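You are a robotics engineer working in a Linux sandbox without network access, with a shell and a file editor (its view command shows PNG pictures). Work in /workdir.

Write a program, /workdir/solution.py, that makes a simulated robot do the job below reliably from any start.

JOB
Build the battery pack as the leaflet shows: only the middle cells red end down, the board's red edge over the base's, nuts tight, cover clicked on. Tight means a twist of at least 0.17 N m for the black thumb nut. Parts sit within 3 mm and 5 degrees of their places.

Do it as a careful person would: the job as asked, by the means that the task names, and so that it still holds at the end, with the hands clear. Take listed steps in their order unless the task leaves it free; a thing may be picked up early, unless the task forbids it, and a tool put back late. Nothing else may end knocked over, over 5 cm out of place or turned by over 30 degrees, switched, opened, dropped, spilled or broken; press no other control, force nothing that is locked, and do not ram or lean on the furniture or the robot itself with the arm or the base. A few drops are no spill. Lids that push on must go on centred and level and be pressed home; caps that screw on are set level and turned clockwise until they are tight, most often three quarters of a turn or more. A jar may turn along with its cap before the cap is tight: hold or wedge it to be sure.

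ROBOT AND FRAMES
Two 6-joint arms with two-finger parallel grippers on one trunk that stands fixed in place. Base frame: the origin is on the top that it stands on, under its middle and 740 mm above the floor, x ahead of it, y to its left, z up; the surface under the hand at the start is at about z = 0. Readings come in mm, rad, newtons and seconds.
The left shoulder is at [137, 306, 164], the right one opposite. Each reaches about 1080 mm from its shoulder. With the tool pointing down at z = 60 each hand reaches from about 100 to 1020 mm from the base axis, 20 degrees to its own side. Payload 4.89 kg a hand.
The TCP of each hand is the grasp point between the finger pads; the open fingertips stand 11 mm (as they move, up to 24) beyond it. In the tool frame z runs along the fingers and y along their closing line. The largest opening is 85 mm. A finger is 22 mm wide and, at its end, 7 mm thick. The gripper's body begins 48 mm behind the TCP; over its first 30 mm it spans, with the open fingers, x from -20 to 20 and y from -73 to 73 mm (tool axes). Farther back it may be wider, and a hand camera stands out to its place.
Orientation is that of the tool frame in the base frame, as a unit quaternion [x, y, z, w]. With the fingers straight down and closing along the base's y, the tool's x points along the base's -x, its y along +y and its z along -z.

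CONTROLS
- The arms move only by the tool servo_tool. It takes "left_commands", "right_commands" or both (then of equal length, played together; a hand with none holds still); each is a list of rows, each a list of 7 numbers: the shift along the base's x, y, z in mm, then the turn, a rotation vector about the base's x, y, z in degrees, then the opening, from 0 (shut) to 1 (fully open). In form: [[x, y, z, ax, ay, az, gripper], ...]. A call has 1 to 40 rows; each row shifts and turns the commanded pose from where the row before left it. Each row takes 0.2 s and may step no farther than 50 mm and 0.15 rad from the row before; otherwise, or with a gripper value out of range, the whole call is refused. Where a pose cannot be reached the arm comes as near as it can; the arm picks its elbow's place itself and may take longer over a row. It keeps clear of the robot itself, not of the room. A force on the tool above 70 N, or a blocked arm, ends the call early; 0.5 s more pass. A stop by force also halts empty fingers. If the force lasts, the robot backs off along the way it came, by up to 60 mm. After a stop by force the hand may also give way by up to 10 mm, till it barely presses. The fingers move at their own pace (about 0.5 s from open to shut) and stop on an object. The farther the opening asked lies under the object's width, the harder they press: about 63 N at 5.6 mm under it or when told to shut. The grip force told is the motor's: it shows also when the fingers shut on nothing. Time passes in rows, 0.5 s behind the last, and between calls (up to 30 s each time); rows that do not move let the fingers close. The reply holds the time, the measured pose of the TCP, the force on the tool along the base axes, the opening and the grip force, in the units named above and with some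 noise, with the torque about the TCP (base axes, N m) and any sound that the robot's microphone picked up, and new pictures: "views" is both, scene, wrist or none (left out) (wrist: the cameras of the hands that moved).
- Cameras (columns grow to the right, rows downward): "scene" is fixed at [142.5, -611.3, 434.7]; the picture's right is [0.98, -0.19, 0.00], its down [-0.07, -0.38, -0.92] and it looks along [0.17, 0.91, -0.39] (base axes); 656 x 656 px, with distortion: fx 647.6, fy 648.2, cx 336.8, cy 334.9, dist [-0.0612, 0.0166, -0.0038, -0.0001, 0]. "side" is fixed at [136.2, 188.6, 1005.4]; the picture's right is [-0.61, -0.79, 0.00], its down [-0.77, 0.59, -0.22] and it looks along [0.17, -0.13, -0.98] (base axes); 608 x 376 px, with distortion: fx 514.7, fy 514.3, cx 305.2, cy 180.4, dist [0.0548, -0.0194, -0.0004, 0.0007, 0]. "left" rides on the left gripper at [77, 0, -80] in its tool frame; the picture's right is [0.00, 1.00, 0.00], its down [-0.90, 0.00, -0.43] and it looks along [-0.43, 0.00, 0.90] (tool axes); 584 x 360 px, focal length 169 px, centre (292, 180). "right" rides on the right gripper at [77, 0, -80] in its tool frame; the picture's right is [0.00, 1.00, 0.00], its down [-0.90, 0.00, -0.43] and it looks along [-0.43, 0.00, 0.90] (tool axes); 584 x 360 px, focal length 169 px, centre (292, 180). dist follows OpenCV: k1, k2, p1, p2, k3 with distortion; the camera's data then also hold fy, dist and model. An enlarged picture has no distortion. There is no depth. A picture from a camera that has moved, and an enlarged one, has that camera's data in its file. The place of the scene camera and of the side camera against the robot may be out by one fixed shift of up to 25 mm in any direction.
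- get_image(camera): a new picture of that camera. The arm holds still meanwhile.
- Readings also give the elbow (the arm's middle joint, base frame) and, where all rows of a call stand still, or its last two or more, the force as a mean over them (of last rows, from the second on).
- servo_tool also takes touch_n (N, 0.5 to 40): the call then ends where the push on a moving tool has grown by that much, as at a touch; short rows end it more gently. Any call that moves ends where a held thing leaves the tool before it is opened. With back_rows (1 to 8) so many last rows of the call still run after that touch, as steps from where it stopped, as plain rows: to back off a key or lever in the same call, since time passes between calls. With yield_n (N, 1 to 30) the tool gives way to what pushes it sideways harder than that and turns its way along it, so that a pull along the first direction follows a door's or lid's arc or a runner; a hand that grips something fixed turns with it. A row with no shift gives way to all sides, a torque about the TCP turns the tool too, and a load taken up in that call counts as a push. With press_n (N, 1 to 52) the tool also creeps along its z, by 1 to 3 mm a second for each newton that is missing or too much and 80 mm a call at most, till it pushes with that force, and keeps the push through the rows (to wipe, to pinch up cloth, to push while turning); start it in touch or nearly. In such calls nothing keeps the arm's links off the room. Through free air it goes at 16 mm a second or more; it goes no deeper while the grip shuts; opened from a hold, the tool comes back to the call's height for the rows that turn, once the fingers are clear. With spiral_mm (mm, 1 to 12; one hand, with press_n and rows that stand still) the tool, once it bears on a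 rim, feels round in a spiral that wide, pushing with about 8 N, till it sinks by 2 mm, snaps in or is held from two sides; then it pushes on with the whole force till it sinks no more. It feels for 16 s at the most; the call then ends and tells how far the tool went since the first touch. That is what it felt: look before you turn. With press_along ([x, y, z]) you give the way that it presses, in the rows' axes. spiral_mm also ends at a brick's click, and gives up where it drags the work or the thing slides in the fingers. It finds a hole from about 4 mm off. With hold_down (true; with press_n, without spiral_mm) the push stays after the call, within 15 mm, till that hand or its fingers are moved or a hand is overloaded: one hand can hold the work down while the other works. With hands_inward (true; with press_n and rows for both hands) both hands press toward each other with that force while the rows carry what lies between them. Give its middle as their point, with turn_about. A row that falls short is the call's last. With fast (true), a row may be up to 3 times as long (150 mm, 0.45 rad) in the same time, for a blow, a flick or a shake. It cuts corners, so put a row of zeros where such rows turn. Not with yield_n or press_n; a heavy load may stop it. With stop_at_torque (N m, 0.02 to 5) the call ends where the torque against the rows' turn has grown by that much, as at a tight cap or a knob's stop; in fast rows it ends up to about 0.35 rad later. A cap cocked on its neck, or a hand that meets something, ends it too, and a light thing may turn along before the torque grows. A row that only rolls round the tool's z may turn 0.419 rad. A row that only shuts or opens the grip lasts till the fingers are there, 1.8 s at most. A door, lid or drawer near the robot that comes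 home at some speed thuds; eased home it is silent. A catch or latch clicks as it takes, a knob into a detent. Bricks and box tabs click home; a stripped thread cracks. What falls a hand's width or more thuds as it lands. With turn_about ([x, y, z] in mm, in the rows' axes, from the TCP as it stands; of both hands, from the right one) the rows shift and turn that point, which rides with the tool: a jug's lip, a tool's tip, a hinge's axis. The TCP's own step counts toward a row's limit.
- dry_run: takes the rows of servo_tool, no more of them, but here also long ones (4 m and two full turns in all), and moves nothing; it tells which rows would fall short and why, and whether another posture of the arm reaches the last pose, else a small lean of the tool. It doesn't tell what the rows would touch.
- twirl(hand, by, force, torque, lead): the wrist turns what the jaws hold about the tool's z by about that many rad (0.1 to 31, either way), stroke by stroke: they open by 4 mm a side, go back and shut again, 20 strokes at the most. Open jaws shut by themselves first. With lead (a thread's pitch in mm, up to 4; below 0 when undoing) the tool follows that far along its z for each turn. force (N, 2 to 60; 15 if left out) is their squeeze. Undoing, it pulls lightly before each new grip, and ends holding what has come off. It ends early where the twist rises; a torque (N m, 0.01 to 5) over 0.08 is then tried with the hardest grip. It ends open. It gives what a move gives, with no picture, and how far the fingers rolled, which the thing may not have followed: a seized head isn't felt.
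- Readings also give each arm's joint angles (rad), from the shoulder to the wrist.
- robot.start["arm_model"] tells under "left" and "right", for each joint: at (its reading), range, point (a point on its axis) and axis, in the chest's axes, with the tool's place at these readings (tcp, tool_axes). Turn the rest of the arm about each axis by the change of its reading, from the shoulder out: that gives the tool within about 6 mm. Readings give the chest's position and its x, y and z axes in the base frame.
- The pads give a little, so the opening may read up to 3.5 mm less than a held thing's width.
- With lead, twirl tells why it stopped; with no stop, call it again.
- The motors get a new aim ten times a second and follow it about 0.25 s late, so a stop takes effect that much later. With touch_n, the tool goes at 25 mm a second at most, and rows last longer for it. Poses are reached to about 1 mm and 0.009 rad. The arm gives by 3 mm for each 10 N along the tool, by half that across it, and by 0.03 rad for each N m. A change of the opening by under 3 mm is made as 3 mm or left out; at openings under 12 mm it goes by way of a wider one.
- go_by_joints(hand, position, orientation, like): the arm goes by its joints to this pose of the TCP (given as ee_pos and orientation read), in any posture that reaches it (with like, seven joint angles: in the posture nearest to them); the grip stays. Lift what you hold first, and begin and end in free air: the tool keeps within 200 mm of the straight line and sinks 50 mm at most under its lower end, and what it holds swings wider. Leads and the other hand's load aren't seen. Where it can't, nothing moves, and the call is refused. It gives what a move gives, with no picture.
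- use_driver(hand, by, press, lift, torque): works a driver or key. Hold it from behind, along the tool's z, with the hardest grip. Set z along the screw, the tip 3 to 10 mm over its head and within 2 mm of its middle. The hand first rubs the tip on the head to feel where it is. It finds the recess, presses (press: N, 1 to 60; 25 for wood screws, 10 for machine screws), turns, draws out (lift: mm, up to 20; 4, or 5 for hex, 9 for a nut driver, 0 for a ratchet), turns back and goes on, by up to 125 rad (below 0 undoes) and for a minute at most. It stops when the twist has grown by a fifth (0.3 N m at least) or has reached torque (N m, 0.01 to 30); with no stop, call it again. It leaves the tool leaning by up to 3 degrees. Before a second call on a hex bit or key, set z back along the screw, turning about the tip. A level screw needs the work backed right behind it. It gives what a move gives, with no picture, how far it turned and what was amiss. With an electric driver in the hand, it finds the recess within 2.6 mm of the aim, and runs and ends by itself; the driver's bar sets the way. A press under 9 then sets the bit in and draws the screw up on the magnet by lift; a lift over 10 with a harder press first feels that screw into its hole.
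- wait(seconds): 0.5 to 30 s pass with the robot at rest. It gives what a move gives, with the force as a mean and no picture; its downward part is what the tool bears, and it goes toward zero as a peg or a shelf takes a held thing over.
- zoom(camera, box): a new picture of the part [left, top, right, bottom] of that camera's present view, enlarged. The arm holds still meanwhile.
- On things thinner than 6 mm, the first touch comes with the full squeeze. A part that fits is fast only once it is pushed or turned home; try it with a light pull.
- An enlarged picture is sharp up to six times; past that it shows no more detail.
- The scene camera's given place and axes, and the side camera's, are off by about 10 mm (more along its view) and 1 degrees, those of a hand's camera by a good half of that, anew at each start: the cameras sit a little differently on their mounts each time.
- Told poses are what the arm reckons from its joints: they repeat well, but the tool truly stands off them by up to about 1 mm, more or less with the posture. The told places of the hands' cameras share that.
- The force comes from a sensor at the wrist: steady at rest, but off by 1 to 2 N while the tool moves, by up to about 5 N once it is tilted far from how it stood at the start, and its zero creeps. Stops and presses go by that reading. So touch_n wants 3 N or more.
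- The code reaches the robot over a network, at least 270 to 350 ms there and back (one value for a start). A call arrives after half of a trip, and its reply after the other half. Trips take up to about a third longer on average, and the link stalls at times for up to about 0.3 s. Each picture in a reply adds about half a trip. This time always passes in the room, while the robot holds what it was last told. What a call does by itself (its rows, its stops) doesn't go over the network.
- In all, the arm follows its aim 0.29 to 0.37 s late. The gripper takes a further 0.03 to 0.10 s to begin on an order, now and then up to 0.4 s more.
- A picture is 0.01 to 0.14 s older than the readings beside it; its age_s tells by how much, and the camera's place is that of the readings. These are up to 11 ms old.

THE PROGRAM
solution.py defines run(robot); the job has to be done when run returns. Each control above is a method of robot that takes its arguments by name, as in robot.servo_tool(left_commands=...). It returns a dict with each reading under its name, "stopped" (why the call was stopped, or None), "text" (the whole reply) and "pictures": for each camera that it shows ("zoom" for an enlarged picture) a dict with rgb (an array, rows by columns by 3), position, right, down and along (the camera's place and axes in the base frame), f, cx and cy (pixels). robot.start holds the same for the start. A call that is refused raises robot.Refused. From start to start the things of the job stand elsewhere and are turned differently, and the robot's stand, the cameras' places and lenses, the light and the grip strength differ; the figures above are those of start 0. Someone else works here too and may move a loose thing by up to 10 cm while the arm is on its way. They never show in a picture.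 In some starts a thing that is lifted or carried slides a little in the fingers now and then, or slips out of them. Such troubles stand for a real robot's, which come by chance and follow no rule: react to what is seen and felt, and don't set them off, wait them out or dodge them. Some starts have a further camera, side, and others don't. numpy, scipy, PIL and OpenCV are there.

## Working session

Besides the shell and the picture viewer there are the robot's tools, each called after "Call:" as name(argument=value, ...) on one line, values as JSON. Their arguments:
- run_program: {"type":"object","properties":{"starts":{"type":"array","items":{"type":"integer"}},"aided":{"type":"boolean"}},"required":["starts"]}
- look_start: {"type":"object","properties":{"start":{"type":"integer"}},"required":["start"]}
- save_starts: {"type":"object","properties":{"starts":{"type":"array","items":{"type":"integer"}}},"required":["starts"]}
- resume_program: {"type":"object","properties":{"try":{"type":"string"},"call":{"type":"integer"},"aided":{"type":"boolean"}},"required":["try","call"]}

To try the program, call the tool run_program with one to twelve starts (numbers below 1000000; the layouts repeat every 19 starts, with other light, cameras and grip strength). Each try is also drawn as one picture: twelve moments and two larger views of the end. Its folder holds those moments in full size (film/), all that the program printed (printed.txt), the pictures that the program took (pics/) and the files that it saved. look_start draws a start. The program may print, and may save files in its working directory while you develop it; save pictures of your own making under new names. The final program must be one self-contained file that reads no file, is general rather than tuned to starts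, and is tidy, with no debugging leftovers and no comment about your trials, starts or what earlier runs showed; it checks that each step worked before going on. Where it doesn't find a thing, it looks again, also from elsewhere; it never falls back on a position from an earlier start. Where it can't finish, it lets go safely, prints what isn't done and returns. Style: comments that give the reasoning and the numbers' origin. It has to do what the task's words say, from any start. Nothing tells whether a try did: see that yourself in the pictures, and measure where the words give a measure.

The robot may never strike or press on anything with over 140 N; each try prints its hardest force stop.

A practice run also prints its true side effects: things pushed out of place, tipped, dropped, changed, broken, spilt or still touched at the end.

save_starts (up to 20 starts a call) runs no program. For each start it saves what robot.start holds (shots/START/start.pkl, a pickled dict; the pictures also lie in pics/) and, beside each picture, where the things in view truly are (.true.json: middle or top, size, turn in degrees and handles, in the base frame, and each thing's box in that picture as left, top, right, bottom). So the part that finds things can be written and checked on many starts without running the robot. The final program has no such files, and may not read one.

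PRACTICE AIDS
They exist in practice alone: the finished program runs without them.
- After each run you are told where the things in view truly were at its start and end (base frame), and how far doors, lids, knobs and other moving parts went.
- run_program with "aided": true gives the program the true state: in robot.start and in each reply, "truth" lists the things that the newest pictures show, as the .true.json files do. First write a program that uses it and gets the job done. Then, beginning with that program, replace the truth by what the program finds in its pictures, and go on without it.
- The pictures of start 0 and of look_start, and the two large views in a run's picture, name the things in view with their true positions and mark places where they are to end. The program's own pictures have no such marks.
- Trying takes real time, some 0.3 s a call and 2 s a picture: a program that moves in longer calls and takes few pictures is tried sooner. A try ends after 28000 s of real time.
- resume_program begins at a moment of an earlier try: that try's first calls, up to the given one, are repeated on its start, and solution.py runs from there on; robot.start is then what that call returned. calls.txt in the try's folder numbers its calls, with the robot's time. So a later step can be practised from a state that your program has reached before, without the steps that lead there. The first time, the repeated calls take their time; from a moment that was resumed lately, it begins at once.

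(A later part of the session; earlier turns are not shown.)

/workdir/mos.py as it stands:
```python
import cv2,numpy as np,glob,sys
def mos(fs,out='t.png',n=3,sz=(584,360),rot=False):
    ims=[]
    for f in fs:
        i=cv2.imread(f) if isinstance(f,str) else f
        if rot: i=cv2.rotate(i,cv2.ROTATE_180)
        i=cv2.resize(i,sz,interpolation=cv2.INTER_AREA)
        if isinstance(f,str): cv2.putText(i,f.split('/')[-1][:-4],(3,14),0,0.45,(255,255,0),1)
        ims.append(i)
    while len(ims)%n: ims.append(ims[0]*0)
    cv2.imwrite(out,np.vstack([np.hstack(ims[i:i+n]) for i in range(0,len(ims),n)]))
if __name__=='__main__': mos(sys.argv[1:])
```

```bash
mkdir -p /workdir/src && cd /workdir
cat > src/a_core.py <<'E'
"""Builds the battery pack of the leaflet with two arms and their hand cameras.

All lengths are in mm, angles in rad unless they go through radians(), forces in N.
A pose is a 4 x 4 matrix. Sizes of parts and of the gripper were measured in enlarged
pictures from several sides.
"""
import itertools
from math import atan2, ceil, cos, pi, radians, sin

import cv2
import numpy as np
from numpy.linalg import inv, norm
from scipy import ndimage
from scipy.optimize import least_squares
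from scipy.spatial.transform import Rotation

X, Y, Z = np.eye(3)


class Trouble(Exception):
    """A step did not go as planned; the caller looks again and retries."""


# ---------------------------------------------------------------------------------------
# Poses
# ---------------------------------------------------------------------------------------

def shift(x=0.0, y=0.0, z=0.0):
    T = np.eye(4)
    T[:3, 3] = x, y, z
    return T


def turn(rotvec):
    T = np.eye(4)
    T[:3, :3] = cv2.Rodrigues(np.array(rotvec, float))[0]
    return T


def frame(x_axis, y_axis, z_axis, origin):
    T = np.eye(4)
    T[:3] = np.column_stack([x_axis, y_axis, z_axis, origin])
    return T


def small_move(v):
    """The pose change for six numbers: a shift, then a rotation vector."""
    return shift(*v[:3]) @ turn(v[3:])


def rotvec_of(T):
    return Rotation.from_matrix(T[:3, :3]).as_rotvec()


def apply(T, points):
    return np.asarray(points) @ T[:3, :3].T + T[:3, 3]


def placed(T, point):
    """T's orientation at another point."""
    return shift(*(np.asarray(point) - T[:3, 3])) @ T


def unit(v):
    return v / np.maximum(norm(v, axis=-1, keepdims=True), 1e-9)


def swing(a, b):
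    """The shortest rotation that takes direction a to direction b."""
    axis = np.cross(a, b)
    return turn(unit(axis) * atan2(norm(axis), np.dot(a, b)))


def yaw_of(T):
    return atan2(T[1, 0], T[0, 0])


def apart(A, B):
    """Distance and angle between two poses."""
    return norm(A[:3, 3] - B[:3, 3]), norm(rotvec_of(inv(A) @ B))


def pointing_down(point, yaw=0.0):
    """Tool pose with the fingers down; at yaw 0 the camera is on the robot's side."""
    return shift(*point) @ turn(Z * yaw) @ turn(Y * pi)


E
cat > src/b_arm.py <<'E'
# ---------------------------------------------------------------------------------------
# Arms
# ---------------------------------------------------------------------------------------

JOINTS = [0, 1, 3, 4, 5, 6]      # the third of the seven readings is no real joint
FULL_OPENING = 85.0
ROW_MM, ROW_RAD = 42.0, 0.13     # a little under the 50 mm and 0.15 rad that a row may step


def between(A, B, share, roll):
    """A pose on the straight way from A to B that rolls by `roll` about the tool's z."""
    lean = rotvec_of(swing(A[:3, 2], B[:3, 2]))
    point = A[:3, 3] + share * (B[:3, 3] - A[:3, 3])
    return placed(turn(lean * share) @ A @ turn(Z * roll * share), point)


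def roll_between(A, B):
    return yaw_of(inv(swing(A[:3, 2], B[:3, 2]) @ A) @ B)


class Arm:
    """One arm: its kinematics, its last readings and its plain moves."""

    def __init__(self, robot, side):
        self.robot, self.side = robot, side
        self.sign = 1 if side == "left" else -1
        start = robot.start
        model = start["arm_model"][side]
        chest = frame(*start["chest axes"], start["chest position"])
        self.q_model = np.array(model["at"])[JOINTS]
        self.limits = np.array(model["range"])[JOINTS]
        self.points = apply(chest, np.array(model["point"])[JOINTS])
        self.axes = unit(np.array(model["axis"])[JOINTS] @ chest[:3, :3].T)
        self.tool_model = chest @ frame(*model["tool_axes"], model["tcp"])
        self.read(start)
        self.aim = self.pose                 # the commanded pose, which the rows step from
        self.opening = FULL_OPENING          # the commanded opening
        self.told_mount = inv(self.pose) @ told_pose(start["pictures"][side])
        self.camera_error = np.eye(4)        # true camera pose in the told camera's frame

    def read(self, reply):
        side = self.side
        rotation = Rotation.from_quat(reply[side + "_orientation"]).as_matrix()
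        self.pose = frame(*rotation.T, reply[side + "_ee_pos"])
        self.q = np.array(reply[side + "_joint angles"])[JOINTS]
        self.width = reply[side + "_grip_width"]
        self.force = np.array(reply[side + "_wrist_force"])
        self.moment = np.array(reply[side + "_moment"])
        self.stopped, self.text = reply["stopped"], reply["text"]

    def forward(self, q):
        """Tool pose, joint points and joint axes at the joint angles q."""
        T, points, axes = np.eye(4), [], []
        for point, axis, angle in zip(self.points, self.axes, q - self.q_model):
            points.append(apply(T, point))
            axes.append(T[:3, :3] @ axis)
            step = turn(axis * angle)
            step[:3, 3] = point - step[:3, :3] @ point
            T = T @ step
        return T @ self.tool_model, np.array(points), np.array(axes)

    def inverse(self, T, q):
        """Joint angles for T in the posture of the nearby angles q, or None."""
        for _ in range(12):
            now, points, axes = self.forward(q)
            miss = T[:3, 3] - now[:3, 3]
            twist = cv2.Rodrigues(T[:3, :3] @ now[:3, :3].T)[0].ravel()
            if norm(miss) < 1 and norm(twist) < 0.005:
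                margin = np.minimum(q - self.limits[:, 0], self.limits[:, 1] - q)
                # Near a straight elbow or wrist the joints would race.
                bent = q[2] > 0.3 and abs(sin(q[4])) > 0.25
                return q if margin.min() > 0.05 and bent else None
            jacobian = np.vstack([np.cross(axes, now[:3, 3] - points).T, axes.T])
            step = np.linalg.lstsq(jacobian, np.r_[miss, twist], rcond=None)[0]
            q = q + step * min(1.0, 0.5 / np.abs(step).max())
        return None

    def line(self, A, q, B):
        """Poses and joint angles along the straight way from A to B, or None.

        The wrist cannot go round and round, so the roll may have to go the long way."""
        short = roll_between(A, B)
        lean = norm(rotvec_of(swing(A[:3, 2], B[:3, 2])))
        for roll in (short, short - np.copysign(2 * pi, short)):
            count = max(1, ceil(apart(A, B)[0] / 80), ceil((abs(roll) + lean) / 0.5))
            way, angles = [], q
            for i in range(1, count + 1):
                T = between(A, B, i / count, roll)
                angles = self.inverse(T, angles)
                if angles is None:
                    break
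                way.append((T, angles))
            else:
                return way
        return None

    def rows(self, poses, row_mm, row_rad):
        """Rows for servo_tool that lead from the commanded pose through the poses."""
        rows, last = [], self.aim
        for T in poses:
            move, rotvec = T[:3, 3] - last[:3, 3], rotvec_of(T @ inv(last))
            count = max(1, ceil(norm(move) / row_mm), ceil(norm(rotvec) / row_rad))
            row = [*(move / count), *np.degrees(rotvec / count), self.opening / FULL_OPENING]
            rows += [[float(v) for v in row]] * count
            last = T
        return rows

    def send(self, rows, **options):
        reply = self.robot.servo_tool(**{self.side + "_commands": rows}, views="none", **options)
        self.read(reply)
        for row in rows:
            self.aim = placed(turn(np.radians(row[3:6])) @ self.aim, self.aim[:3, 3] + row[:3])
        distance, angle = apart(self.aim, self.pose)
        if self.stopped or distance > 3 or angle > 0.03:
            self.aim = self.pose
        return reply

    def follow(self, poses, row_mm=ROW_MM, **options):
        """Goes through the poses; tells whether it got to the last one unstopped."""
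        rows = self.rows(poses, row_mm, ROW_RAD)
        for first in range(0, len(rows), 40):
            self.send(rows[first:first + 40], **options)
            if self.stopped:
                return False
        distance, angle = apart(self.pose, poses[-1])
        return distance < 3 and angle < 0.03

    def grip(self, opening):
        self.opening = float(np.clip(opening, 0, FULL_OPENING))
        self.send([[0.0] * 6 + [self.opening / FULL_OPENING]])

    def clear_of_robot(self, poses):
        """Asks the robot whether this way keeps clear of its own body and other arm."""
        rows = self.rows(poses, 1e4, 1.5)
        try:
            reply = self.robot.dry_run(**{self.side + "_commands": rows})
        except self.robot.Refused:
            return False
        return "fall short" not in reply["text"]


E
cat > src/c_pic.py <<'E'
# ---------------------------------------------------------------------------------------
# Pictures
# ---------------------------------------------------------------------------------------

def told_pose(picture):
    T = frame(picture["right"], picture["down"], picture["along"], picture["position"])
    T[:3, :3] = Rotation.from_matrix(T[:3, :3]).as_matrix()
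    return T


class Picture:
    """A picture of a hand camera, with the camera's pose and the tool's at that moment."""

    def __init__(self, arm, data):
        self.arm, self.rgb = arm, np.asarray(data["rgb"])
        self.f, self.centre = data["f"], np.array([data["cx"], data["cy"]])
        self.told = told_pose(data)
        self.tool = self.told @ inv(arm.told_mount)
        self.width = arm.width

    @property
    def camera(self):
        return self.told @ self.arm.camera_error

    def project(self, points):
        local = apply(inv(self.camera), points)
        return self.f * local[..., :2] / np.maximum(local[..., 2:], 1e-3) + self.centre


E
cat > build.py <<'E'
import sys,glob
src=''.join(open(f).read() for f in sorted(glob.glob('/workdir/src/*.py')))
for extra in sys.argv[1:]: src+='\n\n'+open(extra).read()
open('/workdir/solution.py','w').write(src.rstrip()+'\n')
E
mkdir -p exp; cat > exp/collect.py <<'E'
import pickle
def run(robot):
    arms={s:Arm(robot,s) for s in ('left','right')}
    data=[]
    def go(a,T):
        way=a.line(a.aim,a.q,T)
        if way is None or not a.clear_of_robot([w[0] for w in way]):
            print('cannot',a.side,T[:3,3].round(),way is None); return False
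        ok=a.follow([w[0] for w in way])
        if not ok: print('failed',a.text)
        return ok
    def park(a):
        az=radians(85)*a.sign
        go(a,placed(a.aim,[*a.aim[:2,3],380]))
        go(a,pointing_down([450,a.sign*600,380],az/2))
        go(a,pointing_down([60+500*cos(az),a.sign*420+500*sin(az),380],az))
    def shot(a,tag,box):
        p=robot.zoom(camera=a.side,box=box)['pictures']['zoom']
        data.append(dict(tag=tag,side=a.side,pic=p,pose=a.pose,width=a.width))
    def view(cam,yaw,lean=0):
        T=pointing_down([0,0,0],yaw)@turn(Y*lean)
        return placed(T,np.array(cam)-T[:3,:3]@[77,0,-80])
    park(arms['left'])
    for side in ('right','left'):
        a=arms[side]; s=a.sign
        if side=='left':
            go(a,pointing_down([450,600,380],0.6))
        for (x,y,z,yaw,lean) in [(400,270,340,0,0),(210,230,340,-60,0),(130,110,340,0,0),(260,90,340,-90,0),(420,90,340,-170,0),(350,-20,340,90,0),
                            (330,40,260,0,0),(330,40,260,-90,0),(330,40,260,-180,0),(330,40,260,90,0),(250,40,260,0,-15),(420,40,260,0,25)]:
            if go(a,view([x,50+s*y,z],radians(yaw*s),radians(lean))):
                shot(a,'survey',[110,0,475,225]); shot(a,'z3',[195,40,389,160])
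        if side=='right': park(a)
    pickle.dump(dict(data=data,start={k:v for k,v in robot.start.items()}),open('data.pkl','wb'))
E
python3 build.py exp/collect.py
```

```text
(no output)
```

Call:
run_program(starts=[7])

```text
start 7: the program ran to its end; ended at 167 s after 106 calls; force stops 1, the hardest at 70 N; side effects: none; picture: runs/007_start7/film.png
truly, at the start (base frame, mm): battery pack base middle [141.0, 26.0, 44.0], turned -141.0 degrees; cell holder middle [189.0, 277.0, 9.0], turned 175.0 degrees; cell holder middle [277.0, 168.0, 9.0], turned 90.0 degrees; teal cell middle [234.0, -178.0, 38.0], turned 94.0 degrees; teal cell middle [231.0, -136.0, 38.0], turned 164.0 degrees; teal cell middle [237.0, -220.0, 38.0], turned -126.0 degrees; teal cell middle [261.0, -45.0, 32.0], turned 98.0 degrees; teal cell middle [283.0, -216.0, 38.0], turned 14.0 degrees; teal cell middle [280.0, -174.0, 38.0], turned 84.0 degrees; blue spacer middle [123.0, -106.0, 15.0], turned -23.0 degrees; blue spacer middle [268.0, -8.0, 15.0], turned 149.0 degrees; green contact board middle [419.0, -90.0, 14.0], turned 105.0 degrees; black thumb nut middle [339.0, 84.0, 8.0], turned 94.0 degrees; black thumb nut middle [400.0, 97.0, 8.0], turned 175.0 degrees; yellow blade fuse middle [409.0, -264.0, 3.0], turned -101.0 degrees; purple balance module middle [167.0, -214.0, 7.0], turned 88.0 degrees
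truly, at the end (base frame, mm): battery pack base middle [141.0, 26.0, 44.0], turned -141.0 degrees; cell holder middle [189.0, 277.0, 9.0], turned 175.0 degrees; cell holder middle [277.0, 168.0, 9.0], turned 90.0 degrees; teal cell middle [234.0, -178.0, 38.0], turned 94.0 degrees; teal cell middle [231.0, -136.0, 38.0], turned 164.0 degrees; teal cell middle [237.0, -220.0, 38.0], turned -126.0 degrees; teal cell middle [261.0, -45.0, 32.0], turned 98.0 degrees; teal cell middle [283.0, -216.0, 38.0], turned 14.0 degrees; teal cell middle [280.0, -174.0, 38.0], turned 84.0 degrees; blue spacer middle [123.0, -106.0, 15.0], turned -23.0 degrees; blue spacer middle [268.0, -8.0, 15.0], turned 149.0 degrees; green contact board middle [419.0, -90.0, 14.0], turned 105.0 degrees; black thumb nut middle [339.0, 84.0, 8.0], turned 94.0 degrees; black thumb nut middle [400.0, 97.0, 8.0], turned 175.0 degrees; yellow blade fuse middle [409.0, -264.0, 3.0], turned -101.0 degrees; purple balance module middle [167.0, -214.0, 7.0], turned 88.0 degrees
, -0.002]
right_wrist_force: [-0.2, 0.9, -0.1]
right_moment: [-0.13, -0.02, 0.02]
right_grip_width: 85.2
right_grasp_force: 0.1
right_joint angles: [0.616, -0.073, 0.0, 2.082, 2.009, 1.566, 2.187]
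right_elbow: [29.9, -432.0, 588.0]
right joints allow a turn about the tool's z of: [0.873, -5.236]
the left upper arm leant on something, up to 16 N
chest position: [0.1, -0.0, 164.1]
chest axes: [[1.0, 0.0, 0.0001], [0.0, 1.0, 0.0001], [-0.0001, -0.0001, 1.0]]
hardest press of base, trunk or arm so far: 37 N
stops so far: 1
failed time_s: 92.2
left_ee_pos: [193.9, 836.8, 381.6]
left_orientation: [-0.603, 0.798, -0.001, 0.0]
left_wrist_force: [0.0, 0.2, 0.1]
left_moment: [-0.03, -0.01, 0.0]
left_grip_width: 85.2
left_grasp_force: 0.0
left_joint angles: [-1.573, -0.171, 0.0, 1.637, 1.464, 1.569, -0.279]
left_elbow: [67.1, 347.1, 582.9]
right_ee_pos: [180.9, -844.8, 379.1]
right_orientation: [0.611, 0.791, 0.0, 0.003]
right_wrist_force: [0.7, 0.7, 0.0]
right_moment: [-0.11, 0.11, 0.01]
right_grip_width: 85.2
right_grasp_force: 0.0
right_joint angles: [-1.604, -0.166, 0.0, 1.641, 1.478, 1.567, -0.288]
right_elbow: [69.0, -349.9, 582.9]
right joints allow a turn about the tool's z of: [3.316, -2.618]
the left upper arm leant on something, up to 22 N
chest position: [0.1, -0.1, 164.1]
chest axes: [[1.0, -0.0002, 0.0001], [0.0002, 1.0, 0.0002], [-0.0001, -0.0002, 1.0]]
hardest press of base, trunk or arm so far: 37 N
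stops so far: 2, the hardest at 70 N
stopped in row 12 (right hand): the force on the tool passed its limit at 70 N (the readings are from after the stop); the commanded pose is now the measured one
failed time_s: 163.2
left_ee_pos: [342.7, 87.8, 202.9]
left_orientation: [-0.001, 0.992, -0.002, 0.13]
left_wrist_force: [-0.1, 1.3, 0.0]
left_moment: [-0.18, -0.01, -0.05]
left_grip_width: 85.2
left_grasp_force: 0.0
left_joint angles: [0.641, -0.183, 0.0, 2.192, 2.218, 1.723, 0.627]
left_elbow: [-7.0, 461.1, 582.0]
right_ee_pos: [180.9, -844.8, 379.2]
right_orientation: [0.611, 0.791, 0.0, 0.002]
right_wrist_force: [0.9, 1.0, -0.1]
right_moment: [-0.11, 0.13, 0.04]
right_grip_width: 85.2
right_grasp_force: 0.0
right_joint angles: [-1.604, -0.166, 0.0, 1.641, 1.477, 1.567, -0.288]
right_elbow: [69.0, -349.9, 582.9]
left joints allow a turn about the tool's z of: [3.665, -2.443]
chest position: [0.1, -0.0, 164.1]
chest axes: [[1.0, 0.0, 0.0], [0.0, 1.0, 0.0], [0.0, 0.0, 1.0]]
hardest press of base, trunk or arm so far: 37 N
stops so far: 2, the hardest at 70 N
```

```bash
cd /workdir; grep -n -E "^(failed|cannot|stopped|the |left_ee|right_ee|.*short|left_joint)" runs/007_start7/printed.txt | cut -c1-260
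```

```text
1:failed time_s: 9.9
2:left_ee_pos: [193.8, 836.6, 380.8]
8:left_joint angles: [-1.571, -0.173, 0.0, 1.641, 1.466, 1.569, -0.281]
10:right_ee_pos: [483.3, -404.3, 351.7]
19:the left upper arm leant on something, up to 55 N
25:stopped in row 11 (left hand): the arm was blocked (upper arm on something outside); the commanded pose is now the measured one
26:failed time_s: 71.7
27:left_ee_pos: [193.7, 836.8, 381.5]
33:left_joint angles: [-1.573, -0.173, 0.0, 1.639, 1.464, 1.569, -0.279]
35:right_ee_pos: [327.9, -64.6, 180.0]
44:the left upper arm leant on something, up to 16 N
49:failed time_s: 92.2
50:left_ee_pos: [193.9, 836.8, 381.6]
56:left_joint angles: [-1.573, -0.171, 0.0, 1.637, 1.464, 1.569, -0.279]
58:right_ee_pos: [180.9, -844.8, 379.1]
67:the left upper arm leant on something, up to 22 N
72:stopped in row 12 (right hand): the force on the tool passed its limit at 70 N (the readings are from after the stop); the commanded pose is now the measured one
73:failed time_s: 163.2
74:left_ee_pos: [342.7, 87.8, 202.9]
80:left_joint angles: [0.641, -0.183, 0.0, 2.192, 2.218, 1.723, 0.627]
82:right_ee_pos: [180.9, -844.8, 379.2]
```

View /workdir/runs/007_start7/film.png

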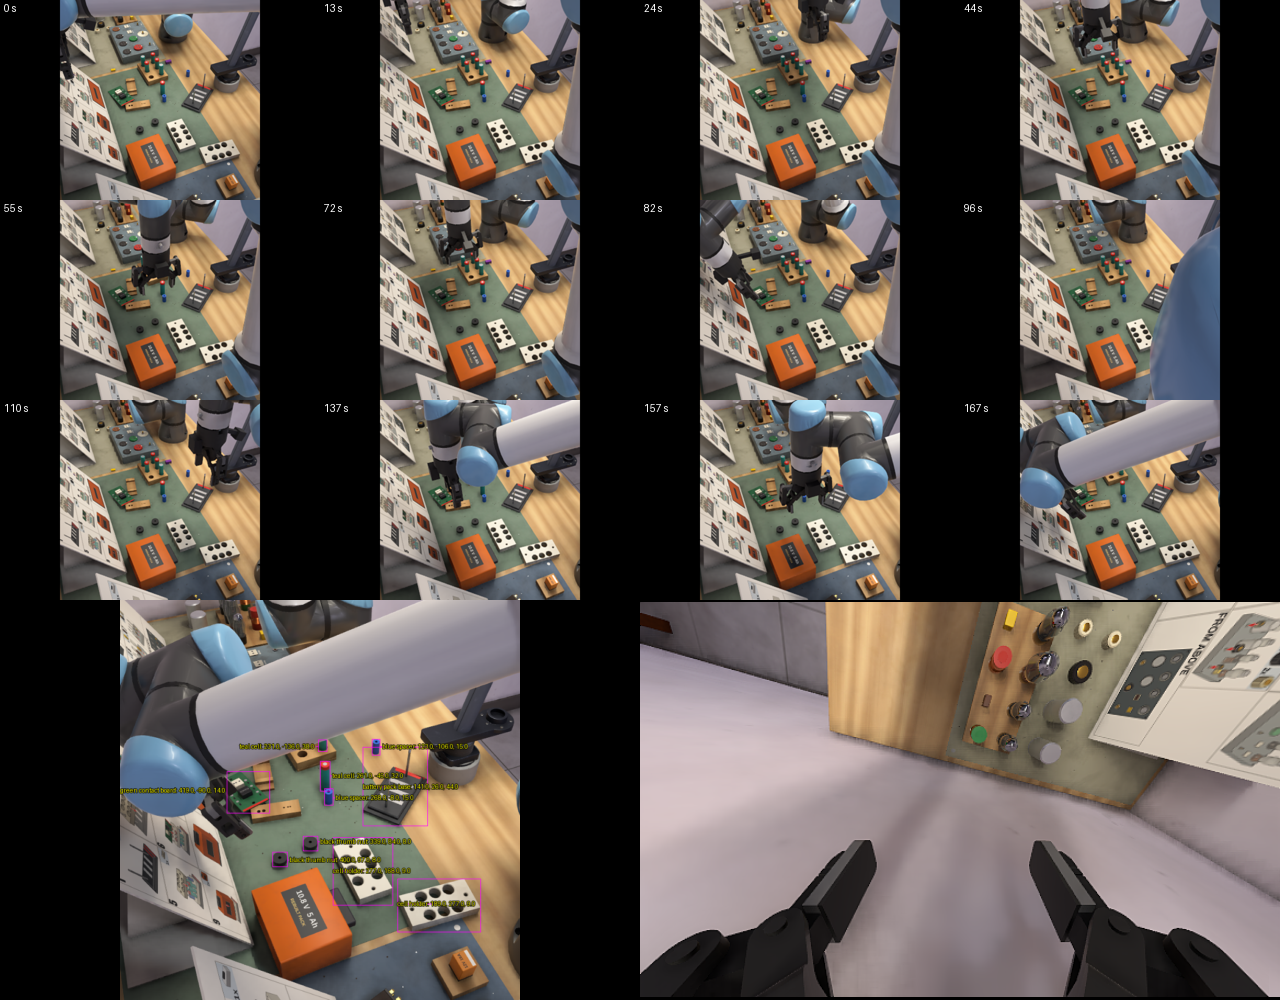

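```bash
cd /workdir; python3 - <<'E'
import pickle,numpy as np
for s in range(19):
    d=pickle.load(open(f'shots/{s}/start.pkl','rb'))
    print(s,{k:np.round(p['position']).astype(int).tolist() for k,p in d['pictures'].items() if k in('scene','side')},np.round(d['left_ee_pos']),np.round(d['right_ee_pos']),d['left_joint angles'][0],d['right_joint angles'][0],d['pictures']['left']['f'],d['pictures']['right']['f'],d['pictures']['left']['rgb'].shape)
from mos import *
d=pickle.load(open('runs/007_start7/data.pkl','rb'))
ims=[x['pic']['rgb'][...,::-1] for x in d['data'] if x['tag']=='survey']
mos([ims[i] for i in (0,1,2,3,12,13)]+['runs/007_start7/pics/000_left.png','runs/007_start7/pics/000_side.png','runs/007_start7/pics/000_right.png'])
E
```

```text
0 {'scene': [142, -611, 435], 'side': [136, 189, 1005]} [414. 498. 340.] [475. -11. 285.] -0.593 0.546 169.4 169.4 (360, 584, 3)
1 {'scene': [-4, -296, 903], 'side': [401, 639, 902]} [613. 446. 320.] [467. -84. 369.] -0.293 0.433 169.4 169.4 (360, 584, 3)
2 {'scene': [-86, 19, 805], 'side': [594, 822, 367]} [528. 376. 276.] [ 552. -101.  297.] -0.197 0.344 169.4 169.4 (360, 584, 3)
3 {'scene': [306, -642, 668], 'side': [57, -100, 979]} [586. 257. 289.] [ 496. -262.  364.] 0.054 0.054 169.4 169.4 (360, 584, 3)
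4 {'scene': [235, 732, 625], 'side': [8, -615, 622]} [529. 187. 334.] [ 501. -252.  332.] 0.202 0.075 169.4 169.4 (360, 584, 3)
5 {'scene': [351, -409, 629], 'side': [141, 252, 969]} [354. 511. 288.] [384.  62. 278.] -0.75 0.747 169.4 169.4 (360, 584, 3)
6 {'scene': [460, -623, 680], 'side': [53, 796, 681]} [608. 359. 354.] [555. -84. 350.] -0.134 0.37 169.4 169.4 (360, 584, 3)
7 {'scene': [501, 618, 703], 'side': [-51, -62, 1036]} [559.  47. 308.] [ 484. -404.  352.] 0.426 -0.283 169.4 169.4 (360, 584, 3)
8 {'scene': [518, 664, 616], 'side': [-71, -757, 618]} [574. 214. 359.] [ 503. -247.  322.] 0.138 0.087 169.4 169.4 (360, 584, 3)
9 {'scene': [62, -629, 627], 'side': [442, 784, 628]} [522. 207. 344.] [ 517. -218.  374.] 0.166 0.145 169.4 169.4 (360, 584, 3)
10 {'scene': [317, -688, 644], 'side': [-76, -45, 1028]} [576. 399. 345.] [ 530. -183.  328.] -0.223 0.209 169.4 169.4 (360, 584, 3)
11 {'scene': [364, -430, 622], 'side': [37, 215, 999]} [432. 588. 346.] [384.  58. 358.] -0.759 0.742 169.4 169.4 (360, 584, 3)
12 {'scene': [507, 916, 444], 'side': [26, -59, 1041]} [605. 405. 320.] [ 522. -207.  267.] -0.22 0.166 169.4 169.4 (360, 584, 3)
13 {'scene': [286, 666, 758], 'side': [103, 47, 1040]} [592. 247. 365.] [ 610. -308.  284.] 0.073 -0.04 169.4 169.4 (360, 584, 3)
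14 {'scene': [196, 663, 625], 'side': [89, -253, 1005]} [560.  31. 330.] [ 414. -435.  310.] 0.449 -0.433 169.4 169.4 (360, 584, 3)
15 {'scene': [320, -622, 673], 'side': [64, -100, 984]} [624. 274. 314.] [ 582. -141.  304.] 0.021 0.264 169.4 169.4 (360, 584, 3)
16 {'scene': [79, -69, 1018], 'side': [498, 160, 1357]} [489. 275. 361.] [ 541. -150.  311.] 0.024 0.267 169.4 169.4 (360, 584, 3)
17 {'scene': [86, -503, 886], 'side': [276, 495, 882]} [575. 180. 303.] [ 502. -396.  326.] 0.199 -0.253 169.4 169.4 (360, 584, 3)
18 {'scene': [147, 668, 722], 'side': [67, 1237, 1204]} [519. 213. 359.] [ 502. -250.  354.] 0.155 0.079 169.4 169.4 (360, 584, 3)
```

View /workdir/t.png

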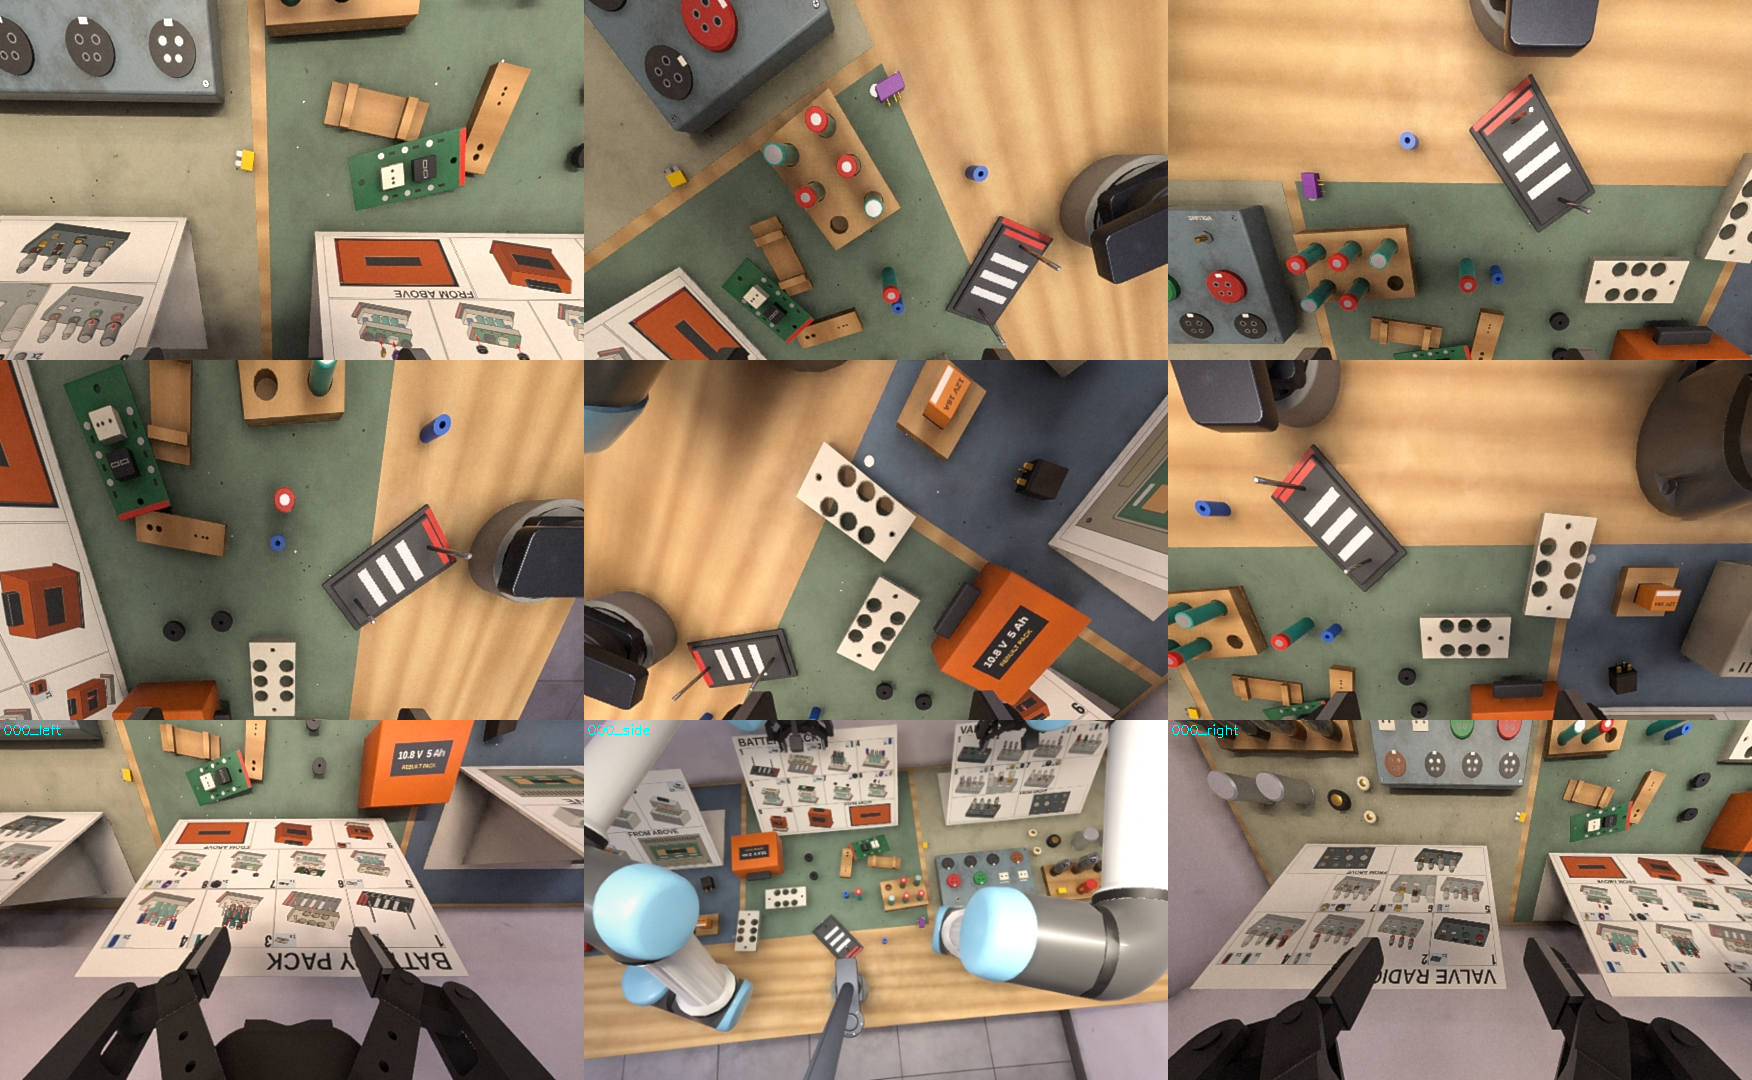

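```bash
cd /workdir
cat > dev.py <<'E'
import glob,pickle,sys,numpy as np,cv2
exec(''.join(open(f).read() for f in sorted(glob.glob('/workdir/src/*.py'))))
from mos import mos
class FakeRobot:
    def __init__(s,start): s.start=start
def load(run):
    d=pickle.load(open(glob.glob(f'/workdir/runs/{run}*/data.pkl')[0],'rb'))
    arms={s:Arm(FakeRobot(d['start']),s) for s in('left','right')}
    pics=[]
    for x in d['data']:
        p=Picture(arms[x['side']],x['pic']);p.tag=x['tag'];p.width=x['width'];p.said=x['pose'];pics.append(p)
    return arms,pics
np.set_printoptions(precision=2,suppress=True,linewidth=170)
E
cat > src/d_calib.py <<'E'
def ray_points(picture, pixels, z):
    """Where the rays through these pixels meet the level z."""
    camera = picture.camera
    local = np.c_[(np.reshape(pixels, (-1, 2)) - picture.centre) / picture.f, np.ones(np.size(pixels) // 2)]
    rays = local @ camera[:3, :3].T
    return camera[:3, 3] + rays * (z - camera[2, 3]) / rays[:, 2:]


def feature_tracks(pictures):
    """Spots that several pictures show, each as a list of (picture number, pixel)."""
    sift = cv2.SIFT_create(1500, contrastThreshold=0.015, enable_precise_upscale=True)
    found = []
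    for picture in pictures:
        keys, looks = sift.detectAndCompute(cv2.cvtColor(picture.rgb, cv2.COLOR_RGB2GRAY), None)
        found.append((np.array([k.pt for k in keys]), looks))
    tracks = []
    for a, b in itertools.combinations(range(len(pictures)), 2):
        for best, second in cv2.BFMatcher().knnMatch(found[a][1], found[b][1], k=2):
            if best.distance < 0.7 * second.distance:
                tracks.append((a, b, *found[a][0][best.queryIdx], *found[b][0][best.trainIdx]))
    return np.array(tracks)
E
cat > t1.py <<'E'
from dev import *
import time
arms,pics=load('007')
for side in arms:
    P=[p for p in pics if p.arm.side==side]
    print(side,np.array([np.r_[(inv(p.said)@p.tool)[:3,3],1000*rotvec_of(inv(p.said)@p.tool)] for p in P]).mean(0))
def calib(P,verbose=True,off=0.0):
    t=time.time();tr=feature_tracks(P)
    a,b=tr[:,0].astype(int),tr[:,1].astype(int)
    told=np.array([p.told for p in P]);f=np.array([p.f for p in P]);c=np.array([p.centre for p in P])
    def geo(v):
        cam=told@small_move(v)
        out=[]
        for i,px in((a,tr[:,2:4]),(b,tr[:,4:6])):
            d=np.c_[(px+off-c[i])/f[i,None],np.ones(len(i))]
            out+=[cam[i,:3,3],unit(np.einsum('nij,nj->ni',cam[i,:3,:3],d))]
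        o1,d1,o2,d2=out
        n=np.cross(d1,d2);s=norm(n,axis=1)+1e-9
        gap=np.einsum('ni,ni->n',o2-o1,n)/s
        t1=np.einsum('ni,ni->n',np.cross(o2-o1,d2),n)/s**2
        z=(o1+d1*t1[:,None])[:,2]
        return gap,z,s
    gap,z,s=geo(np.zeros(6))
    keep=(abs(gap)<20)&(z>-100)&(z<150)&(s>0.2)
    v=np.zeros(6)
    for scale in(3,1,0.4):
        v=least_squares(lambda v:np.r_[geo(v)[0][keep]/scale,v/[6,6,6,.01,.01,.01]],v,loss='cauchy',x_scale=[1,1,1,.003,.003,.003]).x
    gap,z,s=geo(v);good=keep&(abs(gap)<0.8)
    h=np.histogram(z[good],np.arange(-10,30,0.5));hh=ndimage.gaussian_filter1d(h[0].astype(float),1.5)
    print(len(tr),keep.sum(),good.sum(),'med gap %.2f'%np.median(abs(gap[keep])),'mount',(P[0].arm.told_mount@small_move(v))[:3,3],np.degrees(v[3:]),'zmode',h[1][hh.argmax()]+.25,'t %.1f'%(time.time()-t))
    return v
for side in arms:
    for off in(0,0.5):
      for tag in('survey','z3'):
        P=[p for p in pics if p.arm.side==side and p.tag==tag]
        print(side,tag,off,len(P));calib(P,off=off);calib(P[:6],off=off);calib(P[6:],off=off)
E
python3 t1.py
```

```text
left [ 0.1  -0.01 -0.21  0.28 -0.61  0.76]
right [-0.38  0.18 -0.08 -1.8  -0.11  0.62]
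left survey 0 11
3330 1209 817 med gap 0.39 mount [ 74.31   1.94 -84.01] [-0.28 -0.21  0.3 ] zmode 16.25 t 1.3
962 451 301 med gap 0.42 mount [ 74.42   2.07 -76.29] [-0.3  -0.22  0.3 ] zmode 8.75 t 0.7
579 139 100 med gap 0.30 mount [ 73.91   2.21 -83.75] [-0.21 -0.16  0.04] zmode 16.25 t 0.3
left z3 0 11
1767 347 232 med gap 0.25 mount [ 74.54   1.77 -84.23] [-0.27 -0.22  0.3 ] zmode 16.75 t 0.6
399 145 117 med gap 0.13 mount [ 74.62   1.28 -79.8 ] [-0.28 -0.15  0.31] zmode 12.75 t 0.3
241 50 36 med gap 0.22 mount [ 73.55   0.94 -69.64] [-0.07  0.2  -0.44] zmode 17.75 t 0.2
left survey 0.5 11
3330 1214 820 med gap 0.40 mount [ 74.38   1.71 -83.83] [-0.21 -0.26  0.31] zmode 16.75 t 1.0
962 453 299 med gap 0.39 mount [ 74.57   1.55 -77.33] [-0.24 -0.23  0.31] zmode 10.25 t 0.5
579 139 101 med gap 0.29 mount [ 74.27   1.87 -82.79] [-0.2  -0.21  0.1 ] zmode 16.25 t 0.3
left z3 0.5 11
1767 347 232 med gap 0.26 mount [ 74.53   1.76 -84.15] [-0.22 -0.26  0.29] zmode 16.75 t 0.6
399 146 117 med gap 0.13 mount [ 74.72   1.13 -79.72] [-0.26 -0.17  0.31] zmode 12.75 t 0.3
241 49 36 med gap 0.22 mount [ 73.73   0.89 -70.31] [-0.06  0.15 -0.41] zmode 17.75 t 0.2
right survey 0 11
2128 772 459 med gap 0.48 mount [ 69.84   2.22 -66.13] [-0.24  0.79 -0.36] zmode 13.25 t 0.9
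536 277 162 med gap 0.54 mount [ 69.32   3.1  -83.69] [-0.15  0.65 -0.39] zmode 29.25 t 0.5
475 166 117 med gap 0.27 mount [ 69.43   1.96 -65.15] [-0.13  0.92 -0.52] zmode 14.25 t 0.4
right z3 0 11
1144 322 203 med gap 0.32 mount [ 69.72   1.89 -66.49] [-0.15  0.81 -0.32] zmode 13.75 t 0.8
310 80 52 med gap 0.26 mount [ 70.22   5.54 -81.43] [-0.24  0.22 -0.57] zmode 29.25 t 0.4
171 83 60 med gap 0.22 mount [ 63.31   2.43 -56.59] [ 1.47  0.83 -0.73] zmode 13.75 t 0.3
right survey 0.5 11
2128 792 471 med gap 0.50 mount [ 70.07   1.88 -66.13] [-0.19  0.76 -0.34] zmode 13.75 t 0.9
536 283 162 med gap 0.53 mount [ 69.84   2.68 -83.56] [-0.15  0.63 -0.37] zmode 29.25 t 0.5
475 168 120 med gap 0.28 mount [ 69.61   1.65 -64.9 ] [-0.09  0.9  -0.53] zmode 14.25 t 0.4
right z3 0.5 11
1144 326 203 med gap 0.33 mount [ 69.7    1.85 -66.44] [-0.1   0.77 -0.33] zmode 13.75 t 0.6
310 81 52 med gap 0.39 mount [ 69.92   7.38 -81.97] [-0.14 -0.13 -0.75] zmode 29.25 t 0.4
171 83 60 med gap 0.23 mount [ 63.34   2.35 -56.31] [ 1.51  0.8  -0.73] zmode 13.75 t 0.3
```

```bash
cd /workdir; rm src/d_calib.py; cat > exp/common.py <<'E'
import pickle
class Exp:
    def __init__(s,robot):
        s.robot=robot; s.arms={k:Arm(robot,k) for k in ('left','right')}; s.data=[]; s.truth={}
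        s.note(robot.start)
    def note(s,r):
        t=r.get('truth') or []
        for x in (t['things'] if isinstance(t,dict) else t): s.truth[(x['name'],tuple(x['centre']))]=x
    def go(s,a,*Ts):
        way=[];q=a.q;A=a.aim
        for T in Ts:
            w=a.line(A,q,T)
            if w is None: print('no ik',a.side,T[:3,3].round()); return False
            way+=w;A,q=w[-1]
        if not a.clear_of_robot([w[0] for w in way]):
            print('cannot',a.side,T[:3,3].round()); return False
        ok=a.follow([w[0] for w in way])
        if not ok: print('failed',a.stopped,apart(a.pose,T),[l for l in a.text.split('\n') if 'short' in l or 'lean' in l])
        return ok
    def round(s,a,az,r,z=400):
        az=radians(az)*-a.sign
        return pointing_down([60+r*cos(az),a.sign*420+r*sin(az),z],az)
    def park(s,a):
        return s.go(a,placed(a.aim,[*a.aim[:2,3],max(330,a.aim[2,3])]),s.round(a,40,400),s.round(a,80,310),s.round(a,115,310),s.round(a,150,400))
    def unpark(s,a):
        return s.go(a,s.round(a,115,310),s.round(a,80,310),s.round(a,40,400))
    def shot(s,a,tag,box):
        r=s.robot.zoom(camera=a.side,box=box); s.note(r)
        s.data.append(dict(tag=tag,side=a.side,pic=r['pictures']['zoom'],pose=a.pose,width=a.width))
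    def at(s,a,tag,p,k):
        l=apply(inv(a.pose@a.told_mount),p);u,v=169.4*l[:2]/l[2]+[292,180]
        w,h=round(292/k),round(180/k);u=int(np.clip(u,w,584-w));v=int(np.clip(v,h,360-h))
        s.shot(a,tag,[u-w,v-h,u+w,v+h])
    def view(s,cam,yaw,lean=0):
        T=pointing_down([0,0,0],yaw)@turn(Y*lean)
        return placed(T,np.array(cam)-T[:3,:3]@[77,0,-80])
    def save(s):
        pickle.dump(dict(data=s.data,start=dict(s.robot.start),truth=s.truth),open('data.pkl','wb'))
E
cat > exp/collect.py <<'E'
def run(robot):
    e=Exp(robot);L,R=e.arms['left'],e.arms['right']
    print(e.park(L))
    def around(a,tag,p,h,k,yaws=(0,90,180,-90),off=50):
        for y in yaws:
            y=radians(y)
            T=e.view([p[0]-off*cos(y),p[1]-off*sin(y),h],y)
            if e.go(a,placed(a.aim,[*a.aim[:2,3],190]),placed(T,[*T[:2,3],190]),T): e.at(a,tag,p,k)
    e.go(R,pointing_down([400,0,300]))
    around(R,'holder',[321,293,18],250,3.3,(0,90,170,-90),60)
    around(R,'base',[149,152,20],250,2.8,(0,90,170,-90),60)
    around(R,'base',[149,152,40],220,2.4,(0,90,180),110)
    around(R,'board',[433,-106,20],200,2.8,(0,90,170,-90),50)
    around(R,'board',[433,-106,20],170,2.8,(0,90),110)
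    around(R,'nut',[318,80,10],170,6,(0,90,180),70)
    around(R,'module',[241,85,7],160,6,(0,90,180,-90),50)
    around(R,'fuse',[174,-80,3],160,6,(90,180,-90),50)
    around(R,'spacer',[191,30,15],160,6,(0,180),60)
    around(R,'cells',[303,-110,50],220,2.5,(0,90,180),60)
    around(R,'cell',[91,-113,35],190,3,(180,-120),90)
    T=pointing_down([318-30,80,100],0)@turn(Y*radians(50))
    e.go(R,placed(R.aim,[*R.aim[:2,3],250]))
    print(e.park(R),e.unpark(L))
    around(L,'holder',[321,293,18],250,3.3,(0,-90,-170,90),60)
    around(L,'base',[149,152,20],250,2.8,(0,-90,-170,90),60)
    for cam,y in(([330,330,330],0),([450,180,330],90),([450,480,330],-90),([560,330,330],180),([450,330,330],0)):
        if e.go(L,e.view(cam,radians(y))): e.at(L,'cover',[460,330,80],1.8)
    e.save()
E
python3 build.py exp/common.py exp/collect.py
```

```text
(no output)
```

Call:
run_program(starts=[2], aided=true)

```text
start 2: the program ran to its end; ended at 337 s after 149 calls; force stops 0; side effects: none; picture: runs/008_start2/film.png
truly, at the start (base frame, mm): battery pack base middle [149.0, 152.0, 44.0], turned 85.0 degrees; cell holder middle [193.0, 298.0, 9.0], turned 179.0 degrees; cell holder middle [321.0, 293.0, 9.0], turned -102.0 degrees; teal cell middle [280.0, -116.0, 38.0], turned 89.0 degrees; teal cell middle [280.0, -74.0, 38.0], turned 159.0 degrees; teal cell middle [91.0, -113.0, 32.0], turned 41.0 degrees; teal cell middle [326.0, -75.0, 38.0], turned -61.0 degrees; teal cell middle [325.0, -159.0, 38.0], turned 9.0 degrees; teal cell middle [326.0, -117.0, 38.0], turned 79.0 degrees; blue spacer middle [280.0, 102.0, 15.0], turned 3.0 degrees; blue spacer middle [191.0, 30.0, 15.0], turned 12.0 degrees; green contact board middle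 [433.0, -106.0, 21.0], turned -92.0 degrees; black thumb nut middle [320.0, 170.0, 8.0], turned -49.0 degrees; black thumb nut middle [318.0, 80.0, 8.0], turned -168.0 degrees; yellow blade fuse middle [174.0, -80.0, 3.0], turned -103.0 degrees; purple balance module middle [241.0, 85.0, 7.0], turned 94.0 degrees
truly, at the end (base frame, mm): battery pack base middle [149.0, 152.0, 44.0], turned 85.0 degrees; cell holder middle [193.0, 298.0, 9.0], turned 179.0 degrees; cell holder middle [321.0, 293.0, 9.0], turned -102.0 degrees; teal cell middle [280.0, -116.0, 38.0], turned 89.0 degrees; teal cell middle [280.0, -74.0, 38.0], turned 159.0 degrees; teal cell middle [91.0, -113.0, 32.0], turned 41.0 degrees; teal cell middle [326.0, -75.0, 38.0], turned -61.0 degrees; teal cell middle [325.0, -159.0, 38.0], turned 9.0 degrees; teal cell middle [326.0, -117.0, 38.0], turned 79.0 degrees; blue spacer middle [280.0, 102.0, 15.0], turned 3.0 degrees; blue spacer middle [191.0, 30.0, 15.0], turned 12.0 degrees; green contact board middle [433.0, -106.0, 21.0], turned -92.0 degrees; black thumb nut middle [320.0, 170.0, 8.0], turned -49.0 degrees; black thumb nut middle [318.0, 80.0, 8.0], turned -168.0 degrees; yellow blade fuse middle [174.0, -80.0, 3.0], turned -103.0 degrees; purple balance module middle [241.0, 85.0, 7.0], turned 94.0 degrees
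True
failed None (np.float64(3.3970575502925944), np.float64(0.002828852427532503)) []
failed None (np.float64(3.003331483536246), np.float64(0.011315296524084199)) []
failed None (np.float64(3.6262928728937354), np.float64(0.012963257485524099)) []
no ik right [  97. -102.  190.]
True True
failed None (np.float64(3.7094473981982787), np.float64(0.00489970959669932)) []
no ik left [483. 330. 250.]
```

```bash
cd /workdir; cat > t1.py <<'E'
from dev import *
arms,pics=load('008')
print([(i,p.arm.side[0],p.tag) for i,p in enumerate(pics)])
def pick(tag,n=9): return [p.rgb[...,::-1] for p in pics if p.tag==tag][:n]
mos(pick('base',7)[4:]+pick('board')[-2:]+pick('nut',1)+pick('module',2)+pick('fuse',1)+pick('cover',3))
E
python3 t1.py
```

```text
[(0, 'r', 'holder'), (1, 'r', 'holder'), (2, 'r', 'holder'), (3, 'r', 'holder'), (4, 'r', 'base'), (5, 'r', 'base'), (6, 'r', 'base'), (7, 'r', 'base'), (8, 'r', 'base'), (9, 'r', 'base'), (10, 'r', 'board'), (11, 'r', 'board'), (12, 'r', 'board'), (13, 'r', 'board'), (14, 'r', 'board'), (15, 'r', 'board'), (16, 'r', 'nut'), (17, 'r', 'nut'), (18, 'r', 'nut'), (19, 'r', 'module'), (20, 'r', 'module'), (21, 'r', 'module'), (22, 'r', 'fuse'), (23, 'r', 'fuse'), (24, 'r', 'spacer'), (25, 'r', 'spacer'), (26, 'r', 'cells'), (27, 'r', 'cells'), (28, 'r', 'cells'), (29, 'r', 'cell'), (30, 'l', 'holder'), (31, 'l', 'holder'), (32, 'l', 'holder'), (33, 'l', 'holder'), (34, 'l', 'base'), (35, 'l', 'base'), (36, 'l', 'base'), (37, 'l', 'cover'), (38, 'l', 'cover'), (39, 'l', 'cover'), (40, 'l', 'cover')]
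```

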